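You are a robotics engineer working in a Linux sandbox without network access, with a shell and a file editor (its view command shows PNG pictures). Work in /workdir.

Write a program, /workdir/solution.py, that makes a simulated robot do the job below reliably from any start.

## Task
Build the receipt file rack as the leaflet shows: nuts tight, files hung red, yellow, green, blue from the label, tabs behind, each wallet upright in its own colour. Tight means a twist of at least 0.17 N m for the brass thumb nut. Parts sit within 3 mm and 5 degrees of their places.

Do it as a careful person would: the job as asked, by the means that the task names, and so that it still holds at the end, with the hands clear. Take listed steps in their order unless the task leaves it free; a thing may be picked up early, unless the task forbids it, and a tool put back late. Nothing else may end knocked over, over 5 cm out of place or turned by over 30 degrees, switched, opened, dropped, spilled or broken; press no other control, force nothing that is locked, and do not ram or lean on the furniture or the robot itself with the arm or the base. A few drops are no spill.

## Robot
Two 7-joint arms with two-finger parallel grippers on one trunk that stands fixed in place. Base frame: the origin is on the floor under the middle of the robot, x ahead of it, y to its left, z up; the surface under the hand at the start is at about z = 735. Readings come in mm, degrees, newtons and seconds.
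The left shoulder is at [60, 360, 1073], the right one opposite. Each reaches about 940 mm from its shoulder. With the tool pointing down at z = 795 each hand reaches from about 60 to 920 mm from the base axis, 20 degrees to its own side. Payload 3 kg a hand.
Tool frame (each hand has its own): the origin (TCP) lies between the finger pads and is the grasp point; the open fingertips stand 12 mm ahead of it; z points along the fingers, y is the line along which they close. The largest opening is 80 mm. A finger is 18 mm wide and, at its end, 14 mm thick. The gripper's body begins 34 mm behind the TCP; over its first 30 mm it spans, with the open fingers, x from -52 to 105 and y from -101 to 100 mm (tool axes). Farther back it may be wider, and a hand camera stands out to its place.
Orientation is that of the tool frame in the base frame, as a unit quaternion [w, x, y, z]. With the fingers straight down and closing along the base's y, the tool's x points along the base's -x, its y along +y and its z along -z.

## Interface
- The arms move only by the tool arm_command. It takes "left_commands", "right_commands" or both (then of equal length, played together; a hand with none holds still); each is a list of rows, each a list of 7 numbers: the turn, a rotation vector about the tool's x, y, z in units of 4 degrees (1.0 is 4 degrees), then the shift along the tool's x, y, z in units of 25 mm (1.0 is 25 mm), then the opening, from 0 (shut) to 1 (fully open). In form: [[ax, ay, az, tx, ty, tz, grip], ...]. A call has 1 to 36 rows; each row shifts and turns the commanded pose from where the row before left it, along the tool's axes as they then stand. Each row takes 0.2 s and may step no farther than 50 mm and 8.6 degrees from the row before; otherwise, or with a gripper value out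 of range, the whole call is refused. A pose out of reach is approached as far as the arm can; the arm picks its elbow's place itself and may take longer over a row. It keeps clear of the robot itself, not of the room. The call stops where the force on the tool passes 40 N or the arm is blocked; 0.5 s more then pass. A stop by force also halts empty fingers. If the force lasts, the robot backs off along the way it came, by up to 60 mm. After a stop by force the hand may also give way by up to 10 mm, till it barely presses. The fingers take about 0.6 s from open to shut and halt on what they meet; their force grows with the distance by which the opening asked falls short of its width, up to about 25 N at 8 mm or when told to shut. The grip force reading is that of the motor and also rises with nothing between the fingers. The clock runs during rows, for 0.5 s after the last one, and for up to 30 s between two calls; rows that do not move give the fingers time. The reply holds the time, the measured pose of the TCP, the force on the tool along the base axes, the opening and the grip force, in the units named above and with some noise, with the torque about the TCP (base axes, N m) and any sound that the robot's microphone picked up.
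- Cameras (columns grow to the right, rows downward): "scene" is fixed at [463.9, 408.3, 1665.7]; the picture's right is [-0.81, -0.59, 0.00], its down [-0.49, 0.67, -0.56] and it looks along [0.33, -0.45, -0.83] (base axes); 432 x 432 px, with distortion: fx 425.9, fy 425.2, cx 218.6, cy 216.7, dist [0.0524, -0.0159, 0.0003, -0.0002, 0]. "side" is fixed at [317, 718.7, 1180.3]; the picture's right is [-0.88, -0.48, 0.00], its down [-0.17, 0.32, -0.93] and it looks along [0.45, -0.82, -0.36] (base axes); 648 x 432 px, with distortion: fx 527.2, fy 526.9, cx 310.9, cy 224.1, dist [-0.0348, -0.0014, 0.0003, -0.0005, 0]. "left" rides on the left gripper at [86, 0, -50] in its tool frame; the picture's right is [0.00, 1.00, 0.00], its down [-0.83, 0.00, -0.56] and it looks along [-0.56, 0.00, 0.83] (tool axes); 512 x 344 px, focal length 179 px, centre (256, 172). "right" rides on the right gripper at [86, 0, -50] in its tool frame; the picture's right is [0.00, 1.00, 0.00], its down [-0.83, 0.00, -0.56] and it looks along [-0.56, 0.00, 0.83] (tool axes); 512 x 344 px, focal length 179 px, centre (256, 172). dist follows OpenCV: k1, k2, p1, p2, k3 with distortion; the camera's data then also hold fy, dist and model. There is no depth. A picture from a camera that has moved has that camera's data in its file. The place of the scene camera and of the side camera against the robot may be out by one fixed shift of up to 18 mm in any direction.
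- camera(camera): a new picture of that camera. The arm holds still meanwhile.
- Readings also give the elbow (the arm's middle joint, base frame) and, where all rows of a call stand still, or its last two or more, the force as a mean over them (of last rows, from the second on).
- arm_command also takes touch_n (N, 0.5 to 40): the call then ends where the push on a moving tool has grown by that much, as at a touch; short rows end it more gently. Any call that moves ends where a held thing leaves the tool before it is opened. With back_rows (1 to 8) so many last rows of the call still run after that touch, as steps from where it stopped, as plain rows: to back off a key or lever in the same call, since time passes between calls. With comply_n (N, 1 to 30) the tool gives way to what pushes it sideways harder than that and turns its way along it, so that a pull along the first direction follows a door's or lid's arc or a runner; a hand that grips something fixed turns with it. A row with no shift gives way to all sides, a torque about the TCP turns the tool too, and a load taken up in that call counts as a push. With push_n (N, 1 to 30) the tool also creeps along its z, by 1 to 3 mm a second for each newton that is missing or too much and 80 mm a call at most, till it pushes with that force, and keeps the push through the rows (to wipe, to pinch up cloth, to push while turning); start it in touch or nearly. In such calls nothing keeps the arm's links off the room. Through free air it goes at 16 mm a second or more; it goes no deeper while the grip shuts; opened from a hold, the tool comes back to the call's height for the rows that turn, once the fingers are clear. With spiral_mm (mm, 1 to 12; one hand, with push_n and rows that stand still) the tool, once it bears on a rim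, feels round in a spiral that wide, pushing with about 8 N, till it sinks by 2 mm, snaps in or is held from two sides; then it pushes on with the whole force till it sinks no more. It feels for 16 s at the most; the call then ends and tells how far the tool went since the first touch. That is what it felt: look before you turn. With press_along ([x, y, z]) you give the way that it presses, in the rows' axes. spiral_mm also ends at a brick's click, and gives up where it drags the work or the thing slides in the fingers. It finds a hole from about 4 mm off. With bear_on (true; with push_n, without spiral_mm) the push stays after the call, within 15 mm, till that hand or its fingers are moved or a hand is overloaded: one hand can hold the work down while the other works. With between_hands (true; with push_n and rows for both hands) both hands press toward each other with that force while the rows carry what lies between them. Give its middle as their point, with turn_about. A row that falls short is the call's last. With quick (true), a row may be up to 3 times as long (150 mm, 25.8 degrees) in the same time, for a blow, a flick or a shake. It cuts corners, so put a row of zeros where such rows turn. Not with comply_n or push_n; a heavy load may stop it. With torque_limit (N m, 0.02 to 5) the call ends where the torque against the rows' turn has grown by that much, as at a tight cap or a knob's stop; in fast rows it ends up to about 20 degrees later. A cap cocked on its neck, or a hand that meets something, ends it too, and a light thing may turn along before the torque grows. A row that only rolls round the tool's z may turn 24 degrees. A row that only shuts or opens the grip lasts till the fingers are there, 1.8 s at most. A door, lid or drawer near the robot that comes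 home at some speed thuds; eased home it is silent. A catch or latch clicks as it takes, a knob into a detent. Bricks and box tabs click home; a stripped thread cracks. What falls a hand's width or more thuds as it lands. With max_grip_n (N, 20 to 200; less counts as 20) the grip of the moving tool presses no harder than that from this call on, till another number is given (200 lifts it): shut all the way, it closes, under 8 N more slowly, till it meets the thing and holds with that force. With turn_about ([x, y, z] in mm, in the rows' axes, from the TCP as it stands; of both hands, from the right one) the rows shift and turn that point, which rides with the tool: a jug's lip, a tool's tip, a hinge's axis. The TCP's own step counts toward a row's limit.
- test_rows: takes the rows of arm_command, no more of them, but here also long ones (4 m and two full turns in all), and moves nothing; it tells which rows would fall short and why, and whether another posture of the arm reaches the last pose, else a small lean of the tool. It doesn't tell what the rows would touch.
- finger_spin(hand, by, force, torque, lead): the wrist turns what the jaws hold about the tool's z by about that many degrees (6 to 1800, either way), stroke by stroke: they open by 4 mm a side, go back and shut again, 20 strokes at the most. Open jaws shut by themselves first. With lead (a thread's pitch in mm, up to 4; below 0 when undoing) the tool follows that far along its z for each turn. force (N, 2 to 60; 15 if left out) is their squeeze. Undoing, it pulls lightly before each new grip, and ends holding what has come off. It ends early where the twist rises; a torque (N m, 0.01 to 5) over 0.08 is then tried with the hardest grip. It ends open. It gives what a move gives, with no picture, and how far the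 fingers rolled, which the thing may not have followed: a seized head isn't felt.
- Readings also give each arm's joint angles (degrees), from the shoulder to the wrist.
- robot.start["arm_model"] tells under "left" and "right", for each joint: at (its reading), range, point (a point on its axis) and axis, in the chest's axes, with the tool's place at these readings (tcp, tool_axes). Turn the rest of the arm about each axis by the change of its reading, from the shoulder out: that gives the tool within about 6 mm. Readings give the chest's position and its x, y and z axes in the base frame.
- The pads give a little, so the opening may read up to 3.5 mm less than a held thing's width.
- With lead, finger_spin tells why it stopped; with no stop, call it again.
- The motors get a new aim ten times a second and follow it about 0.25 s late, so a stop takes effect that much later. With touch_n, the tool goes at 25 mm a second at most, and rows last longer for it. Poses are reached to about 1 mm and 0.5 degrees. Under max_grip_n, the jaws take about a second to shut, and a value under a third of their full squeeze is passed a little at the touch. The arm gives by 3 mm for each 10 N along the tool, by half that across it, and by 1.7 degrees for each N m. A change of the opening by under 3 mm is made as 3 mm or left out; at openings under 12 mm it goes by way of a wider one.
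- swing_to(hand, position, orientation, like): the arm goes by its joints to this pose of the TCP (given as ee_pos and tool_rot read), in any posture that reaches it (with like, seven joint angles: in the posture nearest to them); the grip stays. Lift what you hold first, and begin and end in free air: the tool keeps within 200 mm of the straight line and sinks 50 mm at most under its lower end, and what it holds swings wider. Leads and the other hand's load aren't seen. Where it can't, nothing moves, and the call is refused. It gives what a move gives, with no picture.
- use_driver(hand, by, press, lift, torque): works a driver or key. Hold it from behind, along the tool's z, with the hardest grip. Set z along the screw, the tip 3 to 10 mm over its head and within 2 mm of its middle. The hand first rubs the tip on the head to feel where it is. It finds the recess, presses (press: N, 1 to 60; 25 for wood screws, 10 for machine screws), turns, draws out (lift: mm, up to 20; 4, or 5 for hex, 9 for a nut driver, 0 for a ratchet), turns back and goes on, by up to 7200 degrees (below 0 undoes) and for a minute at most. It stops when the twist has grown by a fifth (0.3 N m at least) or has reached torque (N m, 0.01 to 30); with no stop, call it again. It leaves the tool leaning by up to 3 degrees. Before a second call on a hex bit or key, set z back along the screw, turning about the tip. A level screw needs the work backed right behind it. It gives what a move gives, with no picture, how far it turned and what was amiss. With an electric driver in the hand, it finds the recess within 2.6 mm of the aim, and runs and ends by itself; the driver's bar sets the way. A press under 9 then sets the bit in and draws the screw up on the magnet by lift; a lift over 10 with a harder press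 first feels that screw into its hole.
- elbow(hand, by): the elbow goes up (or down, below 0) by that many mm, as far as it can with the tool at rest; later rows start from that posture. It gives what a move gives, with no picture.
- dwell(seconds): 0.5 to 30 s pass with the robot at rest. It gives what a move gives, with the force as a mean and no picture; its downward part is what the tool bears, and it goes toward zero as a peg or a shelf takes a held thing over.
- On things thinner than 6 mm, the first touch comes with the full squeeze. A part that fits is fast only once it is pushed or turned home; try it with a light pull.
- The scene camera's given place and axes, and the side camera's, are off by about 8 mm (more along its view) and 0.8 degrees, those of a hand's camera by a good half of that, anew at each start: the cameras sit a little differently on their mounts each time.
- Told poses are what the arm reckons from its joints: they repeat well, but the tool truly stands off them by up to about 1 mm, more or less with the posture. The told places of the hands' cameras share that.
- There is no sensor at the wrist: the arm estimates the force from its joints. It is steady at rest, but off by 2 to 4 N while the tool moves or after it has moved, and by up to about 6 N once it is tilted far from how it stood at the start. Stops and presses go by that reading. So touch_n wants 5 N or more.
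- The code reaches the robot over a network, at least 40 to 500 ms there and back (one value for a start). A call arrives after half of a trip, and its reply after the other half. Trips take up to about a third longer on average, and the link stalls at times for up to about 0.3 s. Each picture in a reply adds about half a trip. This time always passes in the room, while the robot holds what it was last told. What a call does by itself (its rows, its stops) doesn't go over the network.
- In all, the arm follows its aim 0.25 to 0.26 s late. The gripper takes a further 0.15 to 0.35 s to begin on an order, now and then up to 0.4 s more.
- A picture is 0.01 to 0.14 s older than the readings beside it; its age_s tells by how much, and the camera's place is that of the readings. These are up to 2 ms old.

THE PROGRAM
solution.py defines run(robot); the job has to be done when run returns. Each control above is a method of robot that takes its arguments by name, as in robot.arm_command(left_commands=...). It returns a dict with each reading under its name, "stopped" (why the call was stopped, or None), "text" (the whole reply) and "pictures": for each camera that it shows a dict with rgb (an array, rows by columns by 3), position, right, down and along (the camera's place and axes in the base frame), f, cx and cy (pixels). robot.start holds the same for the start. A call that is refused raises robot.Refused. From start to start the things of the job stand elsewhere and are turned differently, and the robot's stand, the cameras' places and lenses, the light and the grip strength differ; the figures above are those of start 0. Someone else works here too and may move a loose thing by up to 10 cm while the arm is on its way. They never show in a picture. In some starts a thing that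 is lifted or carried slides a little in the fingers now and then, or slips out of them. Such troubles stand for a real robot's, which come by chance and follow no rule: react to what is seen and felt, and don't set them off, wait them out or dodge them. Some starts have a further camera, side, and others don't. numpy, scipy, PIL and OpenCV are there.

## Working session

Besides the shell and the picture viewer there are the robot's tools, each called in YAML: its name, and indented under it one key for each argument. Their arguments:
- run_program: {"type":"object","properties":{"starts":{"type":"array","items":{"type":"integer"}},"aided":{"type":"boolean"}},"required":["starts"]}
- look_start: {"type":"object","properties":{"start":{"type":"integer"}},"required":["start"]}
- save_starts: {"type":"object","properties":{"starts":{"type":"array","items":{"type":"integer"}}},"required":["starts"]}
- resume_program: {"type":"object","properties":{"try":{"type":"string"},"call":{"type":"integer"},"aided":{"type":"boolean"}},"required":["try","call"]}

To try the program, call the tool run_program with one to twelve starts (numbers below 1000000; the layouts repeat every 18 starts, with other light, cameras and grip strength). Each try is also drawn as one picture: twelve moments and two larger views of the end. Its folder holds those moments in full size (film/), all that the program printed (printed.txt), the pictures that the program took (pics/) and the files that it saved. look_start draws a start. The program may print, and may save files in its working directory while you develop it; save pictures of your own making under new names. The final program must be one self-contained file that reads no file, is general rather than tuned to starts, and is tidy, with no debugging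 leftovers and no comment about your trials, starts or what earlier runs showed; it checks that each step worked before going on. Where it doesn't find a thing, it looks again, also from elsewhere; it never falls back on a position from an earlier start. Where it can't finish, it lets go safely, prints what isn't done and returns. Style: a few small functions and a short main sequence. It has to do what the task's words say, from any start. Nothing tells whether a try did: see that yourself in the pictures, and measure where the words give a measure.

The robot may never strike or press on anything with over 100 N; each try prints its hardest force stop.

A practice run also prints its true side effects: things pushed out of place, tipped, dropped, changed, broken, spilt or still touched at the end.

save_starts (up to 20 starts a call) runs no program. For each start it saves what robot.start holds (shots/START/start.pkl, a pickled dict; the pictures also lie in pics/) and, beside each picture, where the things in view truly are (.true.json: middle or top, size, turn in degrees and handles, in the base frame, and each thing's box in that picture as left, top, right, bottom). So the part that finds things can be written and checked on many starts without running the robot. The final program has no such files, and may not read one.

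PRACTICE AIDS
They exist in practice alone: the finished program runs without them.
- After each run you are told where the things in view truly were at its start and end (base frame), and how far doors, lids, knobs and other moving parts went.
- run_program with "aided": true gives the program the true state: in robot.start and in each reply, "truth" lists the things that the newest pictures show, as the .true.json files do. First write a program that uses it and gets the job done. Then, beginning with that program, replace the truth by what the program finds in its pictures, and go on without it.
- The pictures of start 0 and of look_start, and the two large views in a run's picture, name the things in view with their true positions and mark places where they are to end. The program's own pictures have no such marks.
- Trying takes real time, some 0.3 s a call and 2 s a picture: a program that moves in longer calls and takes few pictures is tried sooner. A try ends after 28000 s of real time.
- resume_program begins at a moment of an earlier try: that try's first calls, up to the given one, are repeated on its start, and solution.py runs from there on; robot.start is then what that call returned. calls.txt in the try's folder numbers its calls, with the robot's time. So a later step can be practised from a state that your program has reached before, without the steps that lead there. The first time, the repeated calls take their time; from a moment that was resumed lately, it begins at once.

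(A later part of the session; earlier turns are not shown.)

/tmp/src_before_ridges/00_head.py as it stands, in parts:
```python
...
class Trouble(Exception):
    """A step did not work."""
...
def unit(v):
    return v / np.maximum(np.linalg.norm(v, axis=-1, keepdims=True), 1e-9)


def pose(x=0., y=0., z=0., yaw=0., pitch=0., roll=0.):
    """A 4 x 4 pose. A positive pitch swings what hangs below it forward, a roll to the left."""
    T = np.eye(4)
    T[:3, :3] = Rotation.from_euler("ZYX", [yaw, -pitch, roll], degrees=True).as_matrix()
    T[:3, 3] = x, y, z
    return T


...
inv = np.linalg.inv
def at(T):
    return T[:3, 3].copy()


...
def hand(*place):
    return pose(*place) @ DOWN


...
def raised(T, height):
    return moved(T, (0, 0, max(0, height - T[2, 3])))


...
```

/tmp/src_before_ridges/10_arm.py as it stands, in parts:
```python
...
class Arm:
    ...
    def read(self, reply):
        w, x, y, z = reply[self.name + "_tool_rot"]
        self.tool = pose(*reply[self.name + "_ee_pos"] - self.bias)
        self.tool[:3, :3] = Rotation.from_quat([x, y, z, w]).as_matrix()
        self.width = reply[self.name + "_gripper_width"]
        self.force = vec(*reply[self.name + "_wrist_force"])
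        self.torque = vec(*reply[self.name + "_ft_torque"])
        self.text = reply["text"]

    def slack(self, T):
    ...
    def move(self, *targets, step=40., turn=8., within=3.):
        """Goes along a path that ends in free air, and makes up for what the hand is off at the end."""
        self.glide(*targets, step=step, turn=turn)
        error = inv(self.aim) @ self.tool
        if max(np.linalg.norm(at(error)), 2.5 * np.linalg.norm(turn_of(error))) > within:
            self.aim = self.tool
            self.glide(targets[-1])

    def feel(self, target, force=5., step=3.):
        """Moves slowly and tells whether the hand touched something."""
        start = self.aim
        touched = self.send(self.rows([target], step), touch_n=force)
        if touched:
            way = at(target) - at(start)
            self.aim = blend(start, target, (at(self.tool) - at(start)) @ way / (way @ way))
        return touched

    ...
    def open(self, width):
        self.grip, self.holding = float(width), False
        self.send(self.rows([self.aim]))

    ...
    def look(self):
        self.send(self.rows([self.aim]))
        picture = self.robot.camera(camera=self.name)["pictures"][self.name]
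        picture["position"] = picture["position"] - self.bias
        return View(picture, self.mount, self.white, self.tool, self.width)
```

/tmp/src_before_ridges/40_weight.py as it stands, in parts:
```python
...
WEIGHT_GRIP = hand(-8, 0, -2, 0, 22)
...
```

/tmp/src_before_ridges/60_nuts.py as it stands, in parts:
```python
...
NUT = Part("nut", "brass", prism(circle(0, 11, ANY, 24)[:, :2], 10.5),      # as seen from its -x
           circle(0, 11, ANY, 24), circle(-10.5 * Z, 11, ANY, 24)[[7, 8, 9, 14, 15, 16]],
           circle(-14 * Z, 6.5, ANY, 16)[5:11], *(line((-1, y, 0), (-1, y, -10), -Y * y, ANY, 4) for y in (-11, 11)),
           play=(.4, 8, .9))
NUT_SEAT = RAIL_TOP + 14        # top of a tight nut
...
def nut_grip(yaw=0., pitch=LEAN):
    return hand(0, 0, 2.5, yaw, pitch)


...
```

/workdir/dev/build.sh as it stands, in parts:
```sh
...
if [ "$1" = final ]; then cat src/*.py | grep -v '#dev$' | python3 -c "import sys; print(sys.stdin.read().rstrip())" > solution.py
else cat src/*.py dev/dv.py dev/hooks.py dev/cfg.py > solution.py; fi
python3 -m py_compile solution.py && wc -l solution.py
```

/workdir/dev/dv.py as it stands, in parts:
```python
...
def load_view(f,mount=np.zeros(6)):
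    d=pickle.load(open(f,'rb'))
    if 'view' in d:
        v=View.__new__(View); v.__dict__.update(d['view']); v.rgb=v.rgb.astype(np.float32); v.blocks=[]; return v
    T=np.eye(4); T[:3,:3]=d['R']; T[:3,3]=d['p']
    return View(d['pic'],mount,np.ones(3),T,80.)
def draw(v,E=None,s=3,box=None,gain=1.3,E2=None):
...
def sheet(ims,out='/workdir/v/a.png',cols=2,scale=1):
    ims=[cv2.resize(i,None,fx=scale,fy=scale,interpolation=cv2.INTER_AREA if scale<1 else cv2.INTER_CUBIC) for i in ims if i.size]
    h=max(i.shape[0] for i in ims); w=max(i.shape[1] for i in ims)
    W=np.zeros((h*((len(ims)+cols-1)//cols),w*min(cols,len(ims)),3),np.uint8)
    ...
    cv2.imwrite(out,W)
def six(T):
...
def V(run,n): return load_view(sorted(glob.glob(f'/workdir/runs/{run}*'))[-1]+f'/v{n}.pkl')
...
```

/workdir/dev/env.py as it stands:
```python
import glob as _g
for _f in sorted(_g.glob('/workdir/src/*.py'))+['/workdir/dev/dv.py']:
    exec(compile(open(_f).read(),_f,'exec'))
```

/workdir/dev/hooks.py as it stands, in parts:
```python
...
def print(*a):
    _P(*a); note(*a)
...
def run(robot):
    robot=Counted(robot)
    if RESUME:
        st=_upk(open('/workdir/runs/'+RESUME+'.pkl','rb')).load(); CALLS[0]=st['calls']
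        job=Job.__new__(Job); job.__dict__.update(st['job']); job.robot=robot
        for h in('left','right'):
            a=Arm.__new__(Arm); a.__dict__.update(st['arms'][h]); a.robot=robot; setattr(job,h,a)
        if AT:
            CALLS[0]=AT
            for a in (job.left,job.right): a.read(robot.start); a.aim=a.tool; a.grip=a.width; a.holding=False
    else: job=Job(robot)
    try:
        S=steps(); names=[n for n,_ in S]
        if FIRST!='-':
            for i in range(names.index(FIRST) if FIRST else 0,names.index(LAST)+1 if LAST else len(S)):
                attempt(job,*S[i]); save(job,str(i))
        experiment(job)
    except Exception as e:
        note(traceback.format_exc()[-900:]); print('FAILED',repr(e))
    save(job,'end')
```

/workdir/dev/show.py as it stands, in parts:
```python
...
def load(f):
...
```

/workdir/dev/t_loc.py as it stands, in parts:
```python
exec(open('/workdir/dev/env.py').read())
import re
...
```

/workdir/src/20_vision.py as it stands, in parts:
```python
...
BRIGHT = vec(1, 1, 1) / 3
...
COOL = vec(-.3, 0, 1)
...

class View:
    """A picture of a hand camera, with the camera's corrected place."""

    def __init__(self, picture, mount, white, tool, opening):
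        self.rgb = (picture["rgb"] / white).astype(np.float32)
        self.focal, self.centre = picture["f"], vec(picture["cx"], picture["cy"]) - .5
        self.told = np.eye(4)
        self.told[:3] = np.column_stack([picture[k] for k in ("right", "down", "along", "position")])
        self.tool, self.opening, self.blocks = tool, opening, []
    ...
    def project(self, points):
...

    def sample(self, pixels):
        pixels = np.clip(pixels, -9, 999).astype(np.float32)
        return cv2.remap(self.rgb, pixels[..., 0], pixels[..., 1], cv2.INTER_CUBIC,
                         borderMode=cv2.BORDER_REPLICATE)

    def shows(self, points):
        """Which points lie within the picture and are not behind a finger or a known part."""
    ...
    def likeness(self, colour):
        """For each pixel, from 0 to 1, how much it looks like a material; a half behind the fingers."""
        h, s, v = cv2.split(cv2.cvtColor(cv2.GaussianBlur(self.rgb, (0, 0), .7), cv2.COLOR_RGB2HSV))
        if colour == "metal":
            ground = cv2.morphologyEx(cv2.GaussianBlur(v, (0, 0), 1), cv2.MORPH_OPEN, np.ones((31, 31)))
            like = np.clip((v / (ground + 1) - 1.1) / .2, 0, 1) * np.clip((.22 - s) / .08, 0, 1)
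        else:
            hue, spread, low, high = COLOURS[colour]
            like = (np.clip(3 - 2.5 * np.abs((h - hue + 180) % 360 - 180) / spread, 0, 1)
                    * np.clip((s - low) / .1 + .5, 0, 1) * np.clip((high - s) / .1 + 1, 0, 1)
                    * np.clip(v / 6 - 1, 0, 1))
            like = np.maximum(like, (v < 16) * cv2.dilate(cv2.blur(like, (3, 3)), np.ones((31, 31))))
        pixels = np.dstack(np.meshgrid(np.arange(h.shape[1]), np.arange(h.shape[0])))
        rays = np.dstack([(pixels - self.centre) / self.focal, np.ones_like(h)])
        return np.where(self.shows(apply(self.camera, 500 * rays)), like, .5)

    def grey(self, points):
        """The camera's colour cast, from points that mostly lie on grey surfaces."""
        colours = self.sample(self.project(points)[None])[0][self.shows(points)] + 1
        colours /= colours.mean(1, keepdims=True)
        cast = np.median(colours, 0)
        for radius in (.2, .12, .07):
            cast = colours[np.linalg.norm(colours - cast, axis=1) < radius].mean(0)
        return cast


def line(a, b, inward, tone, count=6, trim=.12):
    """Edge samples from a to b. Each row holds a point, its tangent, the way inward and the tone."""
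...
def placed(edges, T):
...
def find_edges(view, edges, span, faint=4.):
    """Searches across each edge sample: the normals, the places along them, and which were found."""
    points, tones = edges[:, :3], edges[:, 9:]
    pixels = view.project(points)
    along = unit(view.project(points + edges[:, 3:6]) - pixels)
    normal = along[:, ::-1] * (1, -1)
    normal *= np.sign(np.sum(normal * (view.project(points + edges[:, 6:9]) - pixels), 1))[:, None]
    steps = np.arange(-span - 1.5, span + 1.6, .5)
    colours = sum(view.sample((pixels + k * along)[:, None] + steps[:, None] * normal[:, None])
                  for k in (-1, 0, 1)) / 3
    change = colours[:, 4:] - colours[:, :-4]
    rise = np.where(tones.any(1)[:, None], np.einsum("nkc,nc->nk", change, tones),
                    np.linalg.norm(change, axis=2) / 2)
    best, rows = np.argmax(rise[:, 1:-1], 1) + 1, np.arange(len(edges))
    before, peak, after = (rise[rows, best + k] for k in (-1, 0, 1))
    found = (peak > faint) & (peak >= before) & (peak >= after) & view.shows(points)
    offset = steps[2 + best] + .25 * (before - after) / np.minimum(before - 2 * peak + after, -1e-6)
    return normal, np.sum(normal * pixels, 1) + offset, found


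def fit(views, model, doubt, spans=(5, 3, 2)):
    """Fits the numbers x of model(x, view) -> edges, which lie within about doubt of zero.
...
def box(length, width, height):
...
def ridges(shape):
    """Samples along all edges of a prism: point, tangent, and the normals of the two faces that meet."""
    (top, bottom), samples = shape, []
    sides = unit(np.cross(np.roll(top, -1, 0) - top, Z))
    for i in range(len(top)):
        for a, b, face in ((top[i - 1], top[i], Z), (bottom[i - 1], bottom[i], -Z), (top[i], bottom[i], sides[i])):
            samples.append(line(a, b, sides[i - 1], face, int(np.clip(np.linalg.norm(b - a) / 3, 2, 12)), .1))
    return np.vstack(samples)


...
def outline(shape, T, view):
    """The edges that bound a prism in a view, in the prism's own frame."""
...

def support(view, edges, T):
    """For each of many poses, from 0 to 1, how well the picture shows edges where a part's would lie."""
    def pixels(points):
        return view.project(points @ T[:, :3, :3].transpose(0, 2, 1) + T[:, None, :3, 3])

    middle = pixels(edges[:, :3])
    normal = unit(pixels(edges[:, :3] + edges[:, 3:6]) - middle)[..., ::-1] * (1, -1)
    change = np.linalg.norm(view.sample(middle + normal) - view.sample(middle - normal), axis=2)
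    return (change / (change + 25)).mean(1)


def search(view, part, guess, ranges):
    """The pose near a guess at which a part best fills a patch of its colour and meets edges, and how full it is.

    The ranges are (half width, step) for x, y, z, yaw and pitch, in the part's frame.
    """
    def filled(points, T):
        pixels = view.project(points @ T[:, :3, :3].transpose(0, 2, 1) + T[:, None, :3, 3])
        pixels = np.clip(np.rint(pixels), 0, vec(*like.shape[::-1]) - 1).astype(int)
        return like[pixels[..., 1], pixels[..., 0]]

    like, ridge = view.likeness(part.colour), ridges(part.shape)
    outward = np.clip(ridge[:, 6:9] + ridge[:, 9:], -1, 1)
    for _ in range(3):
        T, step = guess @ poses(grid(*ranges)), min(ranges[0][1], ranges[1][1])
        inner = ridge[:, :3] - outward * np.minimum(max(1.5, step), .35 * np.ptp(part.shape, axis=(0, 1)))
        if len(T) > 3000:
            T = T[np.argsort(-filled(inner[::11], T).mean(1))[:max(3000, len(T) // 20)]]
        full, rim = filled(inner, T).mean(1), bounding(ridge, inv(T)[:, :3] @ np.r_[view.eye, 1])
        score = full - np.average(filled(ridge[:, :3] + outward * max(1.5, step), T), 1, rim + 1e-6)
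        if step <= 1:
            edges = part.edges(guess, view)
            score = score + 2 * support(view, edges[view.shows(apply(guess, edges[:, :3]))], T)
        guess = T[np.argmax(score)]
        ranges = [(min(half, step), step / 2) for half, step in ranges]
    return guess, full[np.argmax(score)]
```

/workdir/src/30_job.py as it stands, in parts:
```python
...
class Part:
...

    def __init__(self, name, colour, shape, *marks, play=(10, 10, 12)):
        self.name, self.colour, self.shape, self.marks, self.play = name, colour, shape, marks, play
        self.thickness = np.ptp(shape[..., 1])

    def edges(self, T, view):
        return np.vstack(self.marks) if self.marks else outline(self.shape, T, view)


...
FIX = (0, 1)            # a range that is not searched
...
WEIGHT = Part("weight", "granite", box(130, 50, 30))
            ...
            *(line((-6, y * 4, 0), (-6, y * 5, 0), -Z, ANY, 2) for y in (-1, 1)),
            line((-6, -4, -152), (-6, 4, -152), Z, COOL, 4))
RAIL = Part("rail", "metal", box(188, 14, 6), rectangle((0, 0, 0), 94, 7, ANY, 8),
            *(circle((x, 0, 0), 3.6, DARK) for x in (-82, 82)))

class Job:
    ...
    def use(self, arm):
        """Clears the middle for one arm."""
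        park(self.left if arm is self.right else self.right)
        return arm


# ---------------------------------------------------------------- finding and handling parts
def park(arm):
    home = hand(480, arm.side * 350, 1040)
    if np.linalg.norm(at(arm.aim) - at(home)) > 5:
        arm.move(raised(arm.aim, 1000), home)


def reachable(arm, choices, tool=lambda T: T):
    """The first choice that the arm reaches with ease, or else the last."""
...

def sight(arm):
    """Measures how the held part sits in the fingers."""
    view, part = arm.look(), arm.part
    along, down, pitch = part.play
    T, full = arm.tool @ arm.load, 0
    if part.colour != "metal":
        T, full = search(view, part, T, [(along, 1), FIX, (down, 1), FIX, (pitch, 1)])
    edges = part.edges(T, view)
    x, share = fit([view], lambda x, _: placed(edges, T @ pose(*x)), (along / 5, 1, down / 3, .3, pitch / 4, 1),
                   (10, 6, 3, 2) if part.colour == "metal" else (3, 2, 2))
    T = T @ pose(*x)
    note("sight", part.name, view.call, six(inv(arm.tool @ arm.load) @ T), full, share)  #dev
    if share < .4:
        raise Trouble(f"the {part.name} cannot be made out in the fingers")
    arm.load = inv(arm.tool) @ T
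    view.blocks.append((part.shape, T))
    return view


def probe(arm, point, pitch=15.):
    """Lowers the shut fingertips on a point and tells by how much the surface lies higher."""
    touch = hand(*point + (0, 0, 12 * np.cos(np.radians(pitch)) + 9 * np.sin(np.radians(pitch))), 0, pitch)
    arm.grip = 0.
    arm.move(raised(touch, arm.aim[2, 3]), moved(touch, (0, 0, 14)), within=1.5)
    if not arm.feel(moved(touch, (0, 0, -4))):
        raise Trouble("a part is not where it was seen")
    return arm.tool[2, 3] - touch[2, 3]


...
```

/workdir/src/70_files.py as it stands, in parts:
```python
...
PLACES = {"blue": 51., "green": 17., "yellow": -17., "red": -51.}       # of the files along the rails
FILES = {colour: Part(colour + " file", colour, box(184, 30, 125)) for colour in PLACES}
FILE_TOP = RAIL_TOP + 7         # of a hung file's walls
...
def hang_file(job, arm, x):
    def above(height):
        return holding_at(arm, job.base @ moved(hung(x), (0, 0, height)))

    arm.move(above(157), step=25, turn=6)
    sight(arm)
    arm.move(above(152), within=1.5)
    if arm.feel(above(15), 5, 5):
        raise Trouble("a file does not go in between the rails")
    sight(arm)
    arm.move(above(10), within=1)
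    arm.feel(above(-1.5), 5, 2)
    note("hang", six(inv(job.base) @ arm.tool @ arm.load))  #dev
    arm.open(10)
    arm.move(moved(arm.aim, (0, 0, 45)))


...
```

```bash
cd /workdir && grep " l " runs/028_start3/elbow.txt | awk '$1>=380 && $1<=475' | cut -c1-130; grep -n "^46[0-9]\|^47[0-2]" runs/028_start3/calls.txt | cut -c1-160
```

```text
380 l [630. 119. 984.  -0.  15.   0.] elbow [ 186.  282. 1364.] j [ 42.  13. -19. 121.  -4.  34.  27.]
382 l [589. 304. 959.  -0.   0.  -0.] elbow [ 172.  335. 1379.] j [ 28.   6. -23. 129.   4.  45.   3.]
383 l [590. 304. 930.  -0.   0.  -0.] elbow [ 187.  327. 1372.] j [ 28.  10. -22. 130.   6.  41.   2.]
384 l [590. 304. 929.  -0.   0.  -0.] elbow [ 188.  327. 1372.] j [ 28.  10. -22. 130.   6.  41.   2.]
386 l [630. 379. 820.   0.  25.   0.] elbow [ 279.  362. 1315.] j [ -3.  28.   8. 134.  34.  -8. -32.]
387 l [631. 379. 820.   0.  25.  -0.] elbow [ 280.  363. 1315.] j [ -4.  28.   8. 134.  34.  -8. -32.]
389 l [631. 378. 780.  -0.  25.   0.] elbow [ 306.  380. 1287.] j [ -9.  35.  12. 132.  32. -14. -33.]
390 l [631. 379. 760.   0.  25.   0.] elbow [ 318.  386. 1271.] j [-10.  38.  14. 131.  30. -16. -32.]
391 l [631. 379. 760.   0.  25.   0.] elbow [ 318.  386. 1271.] j [-10.  38.  14. 131.  30. -16. -32.]
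392 l [630.  14. 771.   0.  25.  -0.] elbow [ 206.  101. 1208.] j [ 69.  53. -33. 109.  45.  10.   8.]
393 l [630.  14. 760.   0.  25.   0.] elbow [ 210.  100. 1201.] j [ 68.  54. -32. 108.  45.   9.   8.]
394 l [630.  14. 760.   0.  25.   0.] elbow [ 210.  100. 1201.] j [ 68.  54. -32. 108.  45.   9.   8.]
395 l [ 479.  351. 1039.   -0.    0.   -0.] elbow [  33.  249. 1379.] j [ 134.   28. -135.  144.   23.   59.  -17.]
459 l [589. 303. 961.  -0.   0.   0.] elbow [ 180.  404. 1374.] j [ 125.  -12. -118.  129.  -15.   46.   17.]
460 l [590. 304. 929.  -0.   0.   0.] elbow [ 198.  420. 1363.] j [ 129.  -17. -123.  130.  -21.   43.   20.]
461 l [590. 304. 929.  -0.   0.   0.] elbow [ 198.  420. 1363.] j [ 129.  -17. -123.  130.  -21.   43.   20.]
463 l [631. 205. 820.  -1.  25.   0.] elbow [ 298.  431. 1285.] j [ 151.  -38. -140.  122.  -91.   23.   84.]
464 l [631. 205. 819.  -1.  25.   0.] elbow [ 299.  432. 1284.] j [ 151.  -38. -140.  122.  -91.   22.   84.]
466 l [630. 206. 780.  -0.  25.   0.] elbow [ 319.  457. 1247.] j [ 148.  -46. -137.  120. -102.   28.   90.]
467 l [631. 206. 760.  -0.  25.   0.] elbow [ 326.  490. 1211.] j [ 142.  -55. -130.  119. -108.   35.   89.]
468 l [631. 206. 759.  -0.  25.   0.] elbow [ 326.  490. 1211.] j [ 142.  -55. -130.  119. -108.   34.   89.]
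469 l [631.  14. 770.  -0.  25.   0.] elbow [ 377.  415. 1128.] j [ 157.  -74. -116.  105. -108.   58.   90.]
470 l [631.  14. 760.  -0.  25.   0.] elbow [ 379.  413. 1122.] j [ 157.  -74. -117.  104. -109.   58.   90.]
471 l [631.  14. 760.  -0.  25.   0.] elbow [ 379.  413. 1122.] j [ 157.  -74. -117.  104. -109.   58.   90.]
472 l [ 479.  351. 1039.   -0.    0.   -0.] elbow [ 110.  656. 1201.] j [ 85. -72. -67. 139. -61.  90.  48.]
460:460 982.5 s arm_command
461:461 983.5 s arm_command
462:462 983.8 s camera
463:463 985.5 s arm_command
464:464 986.4 s arm_command
465:465 986.6 s camera
466:466 987.9 s arm_command
467:467 989.6 s arm_command
468:468 991.0 s arm_command
469:469 993.9 s arm_command
470:470 995.9 s arm_command
471:471 997.2 s arm_command
472:472 1001.4 s arm_command
```

```bash
cd /workdir && cat > dev/t.py <<'EOF'
exec(open('/workdir/dev/env.py').read())
part=FILES['blue']; load=inv(hand(-15,-14,-3,0,10))
ims=[]
for n in (546,550):
    v=V('030',n); T=v.tool@load
    T2,full=search(v,part,T,[(10,1),FIX,(10,1),FIX,(12,1)])
    print(six(inv(T)@T2),full)
    ims.append(draw(v,placed(part.edges(T,v),T),s=2,gain=2.2,E2=placed(part.edges(T2,v),T2))[:,150:-250])
sheet(ims)
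EOF
python3 dev/t.py
```

```text
[ 2.38  0.   -4.45  0.   -4.75 -0.  ] 0.5774082
[ 5.28 -0.    6.66  0.    7.25  0.  ] 0.5389892
```

View /workdir/v/a.png

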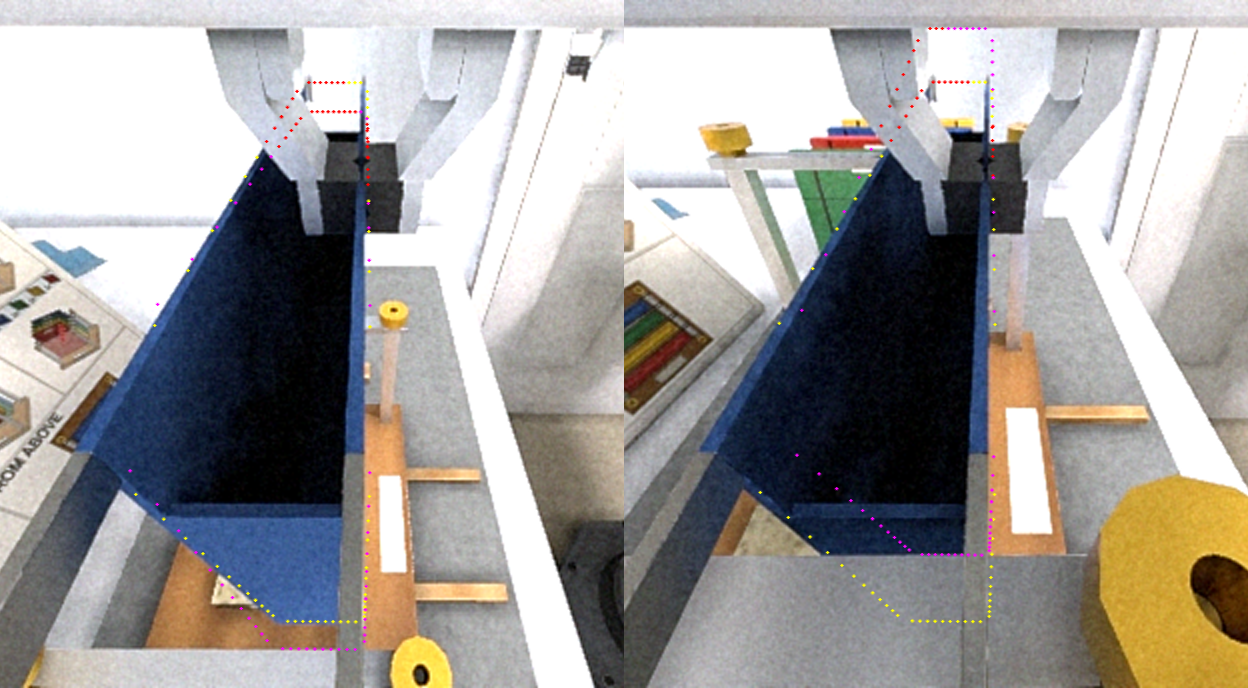

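```bash
cd /workdir && python3 - <<'EOF'
p='src/20_vision.py'; s=open(p).read()
a=s.index('def support('); b=s.index('def search(')
s=s[:a]+'''def support(view, like, edges, T):
    """For each of many poses, from 0 to 1, how well a picture shows a part's edges, with its colour within."""
    def pixels(points):
        return view.project(points @ T[:, :3, :3].transpose(0, 2, 1) + T[:, None, :3, 3])

    middle = pixels(edges[:, :3])
    normal = unit(pixels(edges[:, :3] + edges[:, 3:6]) - middle)[..., ::-1] * (1, -1)
    normal *= np.sign(np.sum(normal * (pixels(edges[:, :3] + edges[:, 6:9]) - middle), 2, keepdims=True))
    change = np.linalg.norm(sample(view.rgb, middle + normal) - sample(view.rgb, middle - normal), axis=2)
    return (change / (change + 25) * sample(like, middle + 2.5 * normal)).mean(1)


'''+s[b:]
s=s.replace('''    def sample(self, pixels):
        pixels = np.clip(pixels, -9, 999).astype(np.float32)
        return cv2.remap(self.rgb, pixels[..., 0], pixels[..., 1], cv2.INTER_CUBIC,
                         borderMode=cv2.BORDER_REPLICATE)

''','')
s=s.replace('''class View:''','''def sample(image, pixels):
    pixels = np.clip(pixels, -9, 999).astype(np.float32)
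    return cv2.remap(image, pixels[..., 0], pixels[..., 1], cv2.INTER_CUBIC, borderMode=cv2.BORDER_REPLICATE)


class View:''')
s=s.replace("self.sample(self.project","sample(self.rgb, self.project").replace("view.sample((pixels","sample(view.rgb, (pixels")
s=s.replace("2 * support(view, edges[","support(view, like, edges[")
s=s.replace("like, .5)\n","like, .5).astype(np.float32)\n")
s=s.replace("np.linalg.norm(b - a) / 3, 2, 12)), .1))","np.linalg.norm(b - a) / 4, 2, 20)), .06))")
open(p,'w').write(s)
EOF
cat > dev/t_sight.py <<'EOF'
exec(open('/workdir/dev/env.py').read())
import re
rng=np.random.default_rng(0)
class A: pass
out=[]
def note(*a): out.append(a)
def trial(v,part,load,n=6,amp=.7):
    res=[]
    for k in range(n):
        a=A(); a.part=part; a.tool=v.tool; v.blocks=[]; a.look=lambda:v
        d=rng.uniform(-amp,amp,3)*part.play*(k>0)
        a.load=load@pose(d[0],0,d[1],0,d[2])
        try: sight(a); res.append(six(inv(load)@a.load)[[0,2,4]].round(1).tolist()+[round(float(out[-1][-1]),2)])
        except Trouble: res.append(None)
    return res
if __name__=='__main__':
    for n in (546,550):
        v=V('030',n); v.call=n; print(n,trial(v,FILES['blue'],inv(hand(-15,-14,-3,0,10))))
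    for run in sorted(glob.glob('/workdir/runs/0*')):
        if not os.path.exists(run+'/log.txt') or run[-10:]<'013': continue
        for l in open(run+'/log.txt'):
            m=re.match(r'\[\d+\] sight (\w+) (\d+) \[(.*)\] (\S+) (\S+)',l)
            if not m or m[1] not in('weight','nut'): continue
            v=load_view(f'{run}/v{m[2]}.pkl'); v.call=0
            part,grip={'weight':(WEIGHT,WEIGHT_GRIP),'nut':(NUT,nut_grip())}[m[1]]
            print(run[-10:],m[1],np.array(m[3].split(),float)[[0,2,4]],trial(v,part,inv(grip),4))
EOF
python3 dev/t_sight.py
```

```text
546 [[-0.3, -2.8, -0.1, 0.86], [-0.3, -2.8, -0.1, 0.86], [-0.3, -2.8, -0.1, 0.86], [-0.3, -2.8, -0.1, 0.86], [-0.4, -19.9, -0.0, 0.68], [-0.3, -2.8, -0.1, 0.86]]
550 [[-7.7, 0.8, 13.9, 0.73], [-5.5, -8.6, 14.0, 0.69], [-6.9, -2.7, 14.0, 0.54], [-0.5, -3.1, -0.1, 0.54], [-0.4, -0.9, -0.2, 0.5], [-0.5, -3.1, -0.2, 0.53]]
013_start8 weight [-1.28 -0.02 -0.81] [[-0.6, -0.5, -0.4, 0.78], [-0.6, -0.5, -0.4, 0.79], [0.1, -1.1, 0.2, 0.7], [-0.6, -0.5, -0.3, 0.82]]
014_start3 weight [ 0.88  1.07 -0.33] [[2.0, 0.4, 0.3, 0.84], [2.0, 0.4, 0.3, 0.82], [2.0, 0.4, 0.3, 0.84], [2.0, 0.4, 0.3, 0.84]]
021_start3 nut [ 9.94 -6.09  0.27] [None, None, None, None]
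022_start3 nut [ 6.38 -5.77 13.32] [[0.2, 2.4, 0.3, 0.46], [-0.3, 2.5, 0.1, 0.58], [-0.0, 2.5, 0.4, 0.5], [-0.3, 2.4, 0.1, 0.58]]
025_start3 nut [-0.   -2.16  0.04] [None, None, None, [0.5, -0.2, -0.4, 0.5]]
026_start3 nut [ 0.25  0.24 -0.  ] [None, None, None, None]
026_start3 nut [-0.    1.3   0.26] [None, None, None, [-0.0, 1.2, -1.5, 0.78]]
028_start3 nut [-0.25  0.7  -0.01] [[-0.2, 0.7, -0.9, 0.71], [-0.2, 0.7, -0.3, 0.82], [0.5, 0.5, -1.4, 0.81], [0.2, 0.6, -0.9, 0.71]]
028_start3 nut [-0.25  0.43 -0.94] [None, [0.2, 0.3, 0.1, 0.85], None, [0.3, 0.3, -0.9, 0.72]]
028_start3 nut [-0.25  0.55 -0.69] [None, None, None, None]
```

```bash
cd /workdir && grep -h "sight nut" runs/028*/log.txt runs/026*/log.txt; cat > dev/t.py <<'EOF'
exec(open('/workdir/dev/env.py').read())
import re
part=NUT; load=inv(nut_grip())
ims=[]
for l in open(glob.glob('/workdir/runs/028*/log.txt')[0]):
    m=re.match(r'\[\d+\] sight nut (\d+)',l)
    if not m: continue
    v=V('028',m[1]); T=v.tool@load
    T2,full=search(v,part,T,[(.4,1),FIX,(8,1),FIX,(.9,1)])
    print(six(inv(T)@T2),full)
    E=placed(part.edges(T,v),T)
    ims.append(draw(v,E,s=4,gain=1.5,box=25,E2=placed(part.edges(T2,v),T2)))
    v.rgb=np.dstack([v.likeness('brass')*160]*3)
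    ims.append(draw(v,E,s=4,gain=1.5,box=25,E2=placed(part.edges(T2,v),T2)))
sheet(ims,cols=4)
EOF
python3 dev/t.py
```

```text
[342] sight nut 342 [-0.25 -0.35  0.7  -0.   -0.01  0.03] 0.76 0.82
[411] sight nut 411 [-0.25 -0.37  0.43 -0.   -0.94  0.34] 0.8 0.69
[487] sight nut 487 [-0.25 -0.05  0.55 -0.   -0.69  0.19] 0.78 0.79
[258] sight nut 258 [ 0.25  0.01  0.24 -0.   -0.   -0.28] 0.76 0.63
[342] sight nut 342 [-0.    0.08  1.3  -0.    0.26  0.04] 0.75 0.81
[-0.25  0.   -1.    0.   -1.    0.  ] 0.81074154
[-0.25  0.   -1.5  -0.   -0.5   0.  ] 0.811009
[ 0.25  0.   -1.5   0.   -0.5  -0.  ] 0.7767476
```

View /workdir/v/a.png

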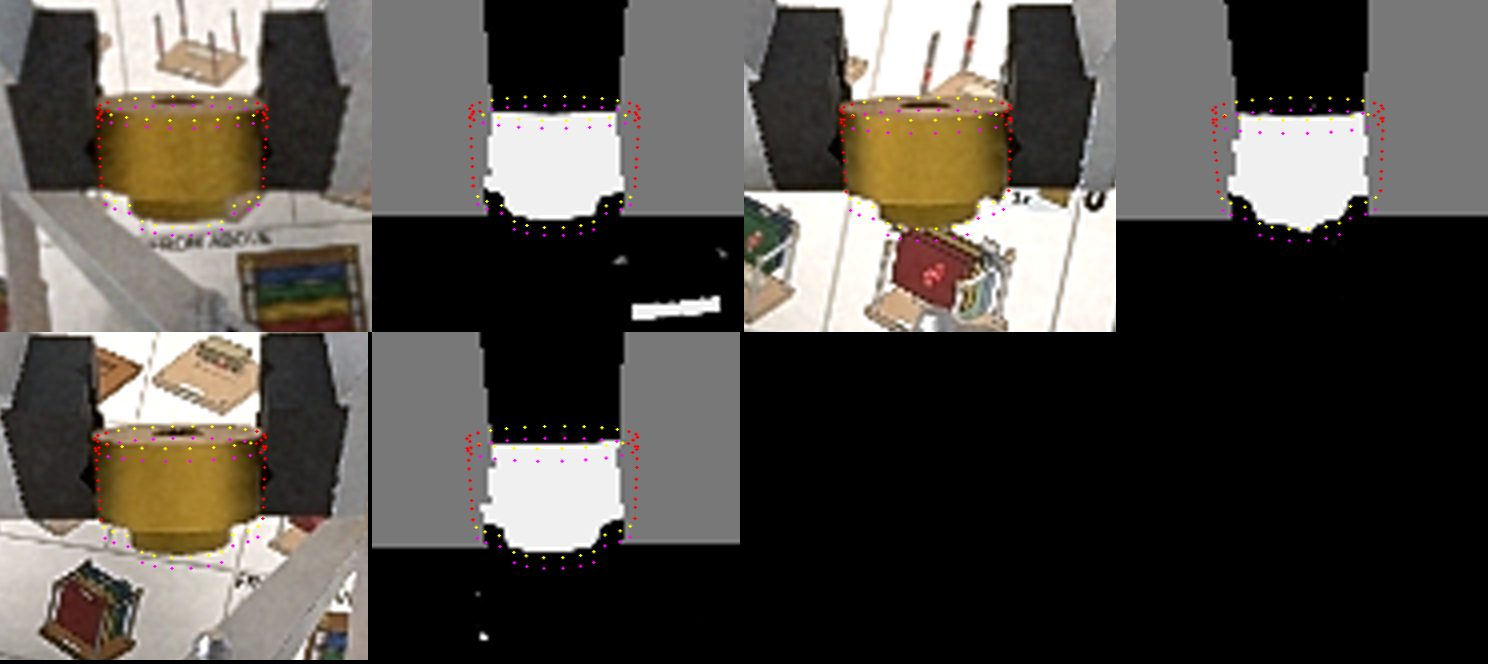

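```bash
cd /workdir && python3 - <<'EOF'
p='src/20_vision.py'; s=open(p).read()
s=s.replace("(change / (change + 25) * sample(like, middle + 2.5 * normal)).mean(1)","(change / (change + 25) * (1.5 + GATE * sample(like, middle + 2.5 * normal))).mean(1)")
open(p,'w').write(s)
p='src/30_job.py'; s=open(p).read()
a=s.index('def sight('); b=s.index('def probe(')
s=s[:a]+'''def sight(arm):
    """Measures how the held part sits in the fingers."""
    def refined(T, spans):
        edges = part.edges(T, view)
        x, share = fit([view], lambda x, _: placed(edges, T @ pose(*x)),
                       (along / 5, 1, down / 3, .3, pitch / 4, 1), spans)
        return share, T @ pose(*x)

    view, part, T = arm.look(), arm.part, arm.tool @ arm.load
    along, down, pitch = part.play
    found, _ = search(view, part, T, [(along, 1), FIX, (down, 1), FIX, (pitch, 1)])
    share, T = max(refined(T, (10, 6, 3, 2)), refined(T, (4, 3, 2)), refined(found, (3, 2, 2)), key=lambda fit: fit[0])
    note("sight", part.name, view.call, six(inv(arm.tool @ arm.load) @ T), share)  #dev
    if share < .4:
        raise Trouble(f"the {part.name} cannot be made out in the fingers")
    arm.load = inv(arm.tool) @ T
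    view.blocks.append((part.shape, T))
    return view


'''+s[b:]
s=s.replace('''        return np.vstack(self.marks) if self.marks else outline(self.shape, T, view)''','''        return np.vstack([*self.marks, *[outline(self.shape, T, view)] * self.outlined])''')
s=s.replace('''*marks, play=(10, 10, 12)):
''','''*marks, outlined=True, play=(10, 10, 12)):
        self.outlined = outlined
''')
s=s.replace('''Z, COOL, 4))''','''Z, COOL, 4), outlined=False)''').replace('''for x in (-82, 82)))''','''for x in (-82, 82)), outlined=False)''')
open(p,'w').write(s)
p='src/60_nuts.py'; s=open(p).read()
s=s.replace("play=(.4, 8, .9))","outlined=False, play=(.4, 8, .9))")
open(p,'w').write(s)
p='src/70_files.py'; s=open(p).read()
s=s.replace('''box(184, 30, 125)) for''','''box(184, 30, 125), line((-90, -12, -20), (-90, 12, -20), -X, BRIGHT, 12))
         for''')
open(p,'w').write(s)
EOF
sed -i "s/^if __name__=='__main__':/for GATE in (0,1,2):\n    print('GATE',GATE); rng=np.random.default_rng(0)/; s/run\[-10:\]<'013'/run[-10:]<'013' or '02'<run[-10:]<'026'/" dev/t_sight.py; python3 dev/t_sight.py
```

```text
GATE 0
546 [[-0.0, -0.8, -0.3, 0.9], [-2.0, -0.2, 0.7, 0.74], [-0.0, -0.8, -0.3, 0.9], [-0.0, -0.8, -0.3, 0.9], [-0.4, -19.9, -0.0, 0.58], [-0.0, -0.8, -0.3, 0.9]]
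550 [[-0.5, 0.6, 0.9, 0.57], [-7.7, 0.7, 13.9, 0.69], [-6.7, -2.6, 13.9, 0.71], [-5.1, -10.0, 13.9, 0.51], [0.7, -3.3, -0.2, 0.65], [0.1, -0.8, 1.6, 0.6]]
013_start8 weight [-1.28 -0.02 -0.81] [[-0.5, -0.6, -0.3, 0.83], [-0.5, -0.6, -0.3, 0.83], [-0.5, -0.6, -0.3, 0.83], [-0.5, -0.6, -0.2, 0.83]]
014_start3 weight [ 0.88  1.07 -0.33] [[1.9, 0.4, 0.2, 0.85], [2.0, 0.4, 0.3, 0.82], [2.0, 0.4, 0.3, 0.82], [2.0, 0.4, 0.3, 0.82]]
026_start3 nut [ 0.25  0.24 -0.  ] [[-0.0, 0.3, 0.0, 0.64], [0.0, 0.4, 0.7, 0.66], [-0.4, 0.4, 0.8, 0.61], [-0.2, 0.4, 0.5, 0.59]]
026_start3 nut [-0.    1.3   0.26] [[-0.3, 1.3, 0.0, 0.81], [-0.0, 1.3, 0.6, 0.81], [0.5, 1.2, 0.1, 0.88], [-0.0, 1.3, 0.3, 0.77]]
028_start3 nut [-0.25  0.7  -0.01] [[0.2, 0.5, -0.4, 0.81], [-0.0, 0.7, 0.3, 0.82], [0.2, 0.5, -0.5, 0.81], [0.0, 0.6, -0.2, 0.82]]
028_start3 nut [-0.25  0.43 -0.94] [[-0.0, 0.4, 0.0, 0.83], [0.2, 0.3, -0.3, 0.83], [-0.1, 0.4, -0.3, 0.79], [0.3, 0.3, 0.1, 0.81]]
028_start3 nut [-0.25  0.55 -0.69] [[0.2, 0.4, 0.0, 0.81], [-0.3, 0.5, -0.6, 0.82], [0.1, 0.4, 0.5, 0.73], [-0.3, 0.5, -0.5, 0.79]]
GATE 1
546 [[-0.0, -0.8, -0.3, 0.9], [-2.0, -0.2, 0.7, 0.73], [-0.0, -0.8, -0.3, 0.9], [-0.0, -0.8, -0.3, 0.9], [-0.4, -19.9, -0.0, 0.57], [-1.4, -2.3, 0.5, 0.73]]
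550 [[-0.5, 0.6, 0.9, 0.57], [-7.7, 0.7, 13.9, 0.69], [-6.7, -2.6, 13.9, 0.71], [-3.8, -0.3, 12.2, 0.59], [0.7, -3.3, -0.2, 0.65], [0.6, -2.5, 0.7, 0.65]]
013_start8 weight [-1.28 -0.02 -0.81] [[-0.5, -0.6, -0.3, 0.83], [-0.5, -0.6, -0.3, 0.83], [-0.5, -0.6, -0.3, 0.83], [-0.5, -0.6, -0.2, 0.83]]
014_start3 weight [ 0.88  1.07 -0.33] [[1.9, 0.4, 0.2, 0.85], [2.0, 0.4, 0.3, 0.82], [2.0, 0.4, 0.3, 0.84], [2.0, 0.4, 0.3, 0.84]]
026_start3 nut [ 0.25  0.24 -0.  ] [[-0.0, 0.3, 0.0, 0.64], [0.0, 0.4, 0.7, 0.66], [-0.4, 0.4, 0.5, 0.61], [-0.5, 0.4, 0.5, 0.61]]
026_start3 nut [-0.    1.3   0.26] [[-0.3, 1.3, 0.0, 0.81], [-0.0, 1.3, 0.6, 0.81], [0.5, 1.2, 0.1, 0.88], [-0.0, 1.3, 0.3, 0.77]]
028_start3 nut [-0.25  0.7  -0.01] [[0.2, 0.5, -0.4, 0.81], [-0.0, 0.7, 0.3, 0.82], [0.2, 0.5, -0.5, 0.81], [0.0, 0.6, -0.2, 0.82]]
028_start3 nut [-0.25  0.43 -0.94] [[-0.0, 0.4, 0.0, 0.83], [0.2, 0.3, -0.3, 0.83], [0.4, 0.3, -0.3, 0.64], [0.3, 0.3, 0.1, 0.81]]
028_start3 nut [-0.25  0.55 -0.69] [[0.2, 0.4, 0.0, 0.81], [-0.3, 0.5, -0.6, 0.82], [0.1, 0.4, 0.5, 0.73], [-0.3, 0.5, -0.5, 0.79]]
GATE 2
546 [[-0.0, -0.8, -0.3, 0.9], [-0.0, -0.8, -0.3, 0.9], [-0.0, -0.8, -0.3, 0.9], [-0.0, -0.8, -0.3, 0.9], [-0.4, -19.9, -0.0, 0.57], [-1.4, -2.3, 0.5, 0.73]]
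550 [[2.9, -6.9, 10.0, 0.64], [-5.8, -6.6, 13.9, 0.66], [-6.7, -2.6, 13.9, 0.71], [-0.5, 2.0, 10.6, 0.6], [0.7, -3.3, -0.2, 0.65], [0.6, -2.5, 0.7, 0.65]]
013_start8 weight [-1.28 -0.02 -0.81] [[-0.5, -0.6, -0.3, 0.83], [-0.5, -0.6, -0.3, 0.83], [-0.5, -0.6, -0.3, 0.83], [-0.5, -0.6, -0.2, 0.83]]
014_start3 weight [ 0.88  1.07 -0.33] [[1.9, 0.4, 0.2, 0.85], [2.0, 0.4, 0.3, 0.84], [2.0, 0.4, 0.3, 0.84], [2.0, 0.4, 0.3, 0.84]]
026_start3 nut [ 0.25  0.24 -0.  ] [[-0.0, 0.3, 0.0, 0.64], [0.0, 0.3, 0.2, 0.61], [-0.4, 0.4, 0.5, 0.61], [-0.2, 0.4, 1.0, 0.66]]
026_start3 nut [-0.    1.3   0.26] [[-0.0, 1.3, 0.0, 0.77], [-0.0, 1.3, 0.6, 0.81], [0.2, 1.2, -0.1, 0.81], [-0.0, 1.3, 0.3, 0.77]]
028_start3 nut [-0.25  0.7  -0.01] [[0.2, 0.5, -0.4, 0.81], [-0.0, 0.7, 0.3, 0.82], [0.2, 0.5, -0.5, 0.81], [0.0, 0.6, -0.2, 0.82]]
028_start3 nut [-0.25  0.43 -0.94] [[-0.0, 0.4, 0.0, 0.83], [0.2, 0.3, -0.3, 0.83], [0.4, 0.3, -0.3, 0.64], [0.3, 0.3, 0.1, 0.81]]
028_start3 nut [-0.25  0.55 -0.69] [[0.0, 0.5, 0.0, 0.79], [-0.3, 0.5, -0.6, 0.82], [0.1, 0.4, 0.5, 0.73], [-0.3, 0.5, -0.5, 0.79]]
```

```bash
cd /workdir && python3 - <<'EOF'
p='src/20_vision.py'; s=open(p).read()
a=s.index('def support('); b=s.index('def search(')
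s=s[:a]+'''def support(view, edges, T):
    """For each of many poses, from 0 to 1, how well the picture shows edges where a part's would lie."""
    def pixels(points):
        return view.project(points @ T[:, :3, :3].transpose(0, 2, 1) + T[:, None, :3, 3])

    middle = pixels(edges[:, :3])
    normal = unit(pixels(edges[:, :3] + edges[:, 3:6]) - middle)[..., ::-1] * (1, -1)
    change = np.linalg.norm(sample(view.rgb, middle + normal) - sample(view.rgb, middle - normal), axis=2)
    return (change / (change + 25)).mean(1)


'''+s[b:]
s=s.replace("support(view, like, edges[","2 * support(view, edges[")
open(p,'w').write(s)

p='src/10_arm.py'; s=open(p).read()
s=s.replace('''        self.text = reply["text"]
''','''        self.joints = reply[self.name + "_joint angles"]
''')
s=s.replace('''    def feel(self''','''    def unwind(self):
        """Brings the joints back to their easy posture; the hand ends where it began."""
        x, y, z, w = Rotation.from_matrix(self.aim[:3, :3]).as_quat().tolist()
        self.read(self.robot.swing_to(hand=self.name, position=(at(self.aim) + self.bias).tolist(),
                                      orientation=[w, x, y, z], like=[0, -20, 0, 145, 0, 55, 0]))

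    def feel(self''')
open(p,'w').write(s)

p='src/30_job.py'; s=open(p).read()
s=s.replace('''        park(self.left if arm is self.right else self.right)
''','''        park(self.left if arm is self.right else self.right)
        if abs(arm.joints[0]) > 70:
            park(arm)
''')
s=s.replace('''        arm.move(raised(arm.aim, 1000), home)
''','''        arm.move(raised(arm.aim, 1000), home)
    if abs(arm.joints[0]) > 25:
        arm.unwind()
''')
open(p,'w').write(s)

p='src/70_files.py'; s=open(p).read()
s=s.replace('''    if arm.feel(above(15), 5, 5):
        raise Trouble("a file does not go in between the rails")
    sight(arm)
    arm.move(above(10), within=1)
''','''    if arm.feel(above(10), 5, 5):
        raise Trouble("a file does not go in between the rails")
    arm.move(above(10), within=1)
''')
open(p,'w').write(s)
p='dev/hooks.py'; s=open(p).read()
s=s.replace("a.robot=robot; setattr(job,h,a)","a.robot=robot; a.joints=robot.start[h+'_joint angles']; setattr(job,h,a)")
s=s.replace("note(traceback.format_exc()[-900:])","note(' <- '.join(f'{f.name}:{f.lineno}' for f in traceback.extract_tb(e.__traceback__)[::-1][:6]))")
open(p,'w').write(s)
EOF
dev/build.sh dev
```

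```text
1162 solution.py
```

resume_program:
  try: "028_start3"
  call: 526
  aided: true

```text
start 3: the program ran to its end; ended at 1355 s after 137 calls; force stops 0; side effects: none; picture: runs/031_start3/film.png
truly, at the start (base frame, mm): granite weight middle [672.0, -371.0, 759.0], turned -108.0 degrees; square post middle [720.0, -168.0, 826.0], turned -90.0 degrees; square post middle [775.0, -168.0, 826.0], turned -90.0 degrees; square post middle [830.0, -168.0, 826.0], turned -90.0 degrees; square post middle [885.0, -168.0, 826.0], turned -90.0 degrees; file rail middle [610.0, 14.0, 755.0], turned -90.0 degrees; file rail middle [657.0, 14.0, 755.0], turned -90.0 degrees; red receipt file middle [795.0, 287.0, 817.0], turned 0.0 degrees; red paper wallet middle [810.0, -283.0, 812.0], turned 0.0 degrees; yellow receipt file middle [795.0, 419.0, 817.0], turned 0.0 degrees; yellow paper wallet middle [810.0, -387.0, 812.0], turned 0.0 degrees; green receipt file middle [795.0, 221.0, 817.0], turned 0.0 degrees; green paper wallet middle [810.0, -231.0, 812.0], turned 0.0 degrees; blue receipt file middle [795.0, 353.0, 817.0], turned 0.0 degrees; blue paper wallet middle [810.0, -335.0, 812.0], turned 0.0 degrees; brass thumb nut middle [630.0, 379.0, 751.0], turned -90.0 degrees
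truly, at the end (base frame, mm): granite weight middle [802.0, 13.0, 765.0], turned -90.0 degrees; square post middle [855.0, 119.0, 832.0], turned -93.0 degrees; square post middle [690.0, 119.0, 832.0], turned -93.0 degrees; square post middle [690.0, -93.0, 832.0], turned -93.0 degrees; square post middle [854.0, -93.0, 832.0], turned -92.0 degrees; file rail middle [772.0, -93.0, 905.0], turned -179.0 degrees; file rail middle [772.0, 119.0, 905.0], turned 0.0 degrees; red receipt file middle [722.0, 13.0, 863.0], turned -90.0 degrees; red paper wallet middle [810.0, -283.0, 812.0], turned 0.0 degrees; yellow receipt file middle [757.0, 12.0, 863.0], turned -90.0 degrees; yellow paper wallet middle [810.0, -387.0, 812.0], turned 0.0 degrees; green receipt file middle [791.0, 14.0, 863.0], turned -90.0 degrees; green paper wallet middle [810.0, -231.0, 812.0], turned 0.0 degrees; blue receipt file middle [824.0, 14.0, 863.0], turned -90.0 degrees; blue paper wallet middle [810.0, -335.0, 812.0], turned 0.0 degrees; brass thumb nut middle [854.0, -93.0, 915.0], turned -56.0 degrees
```

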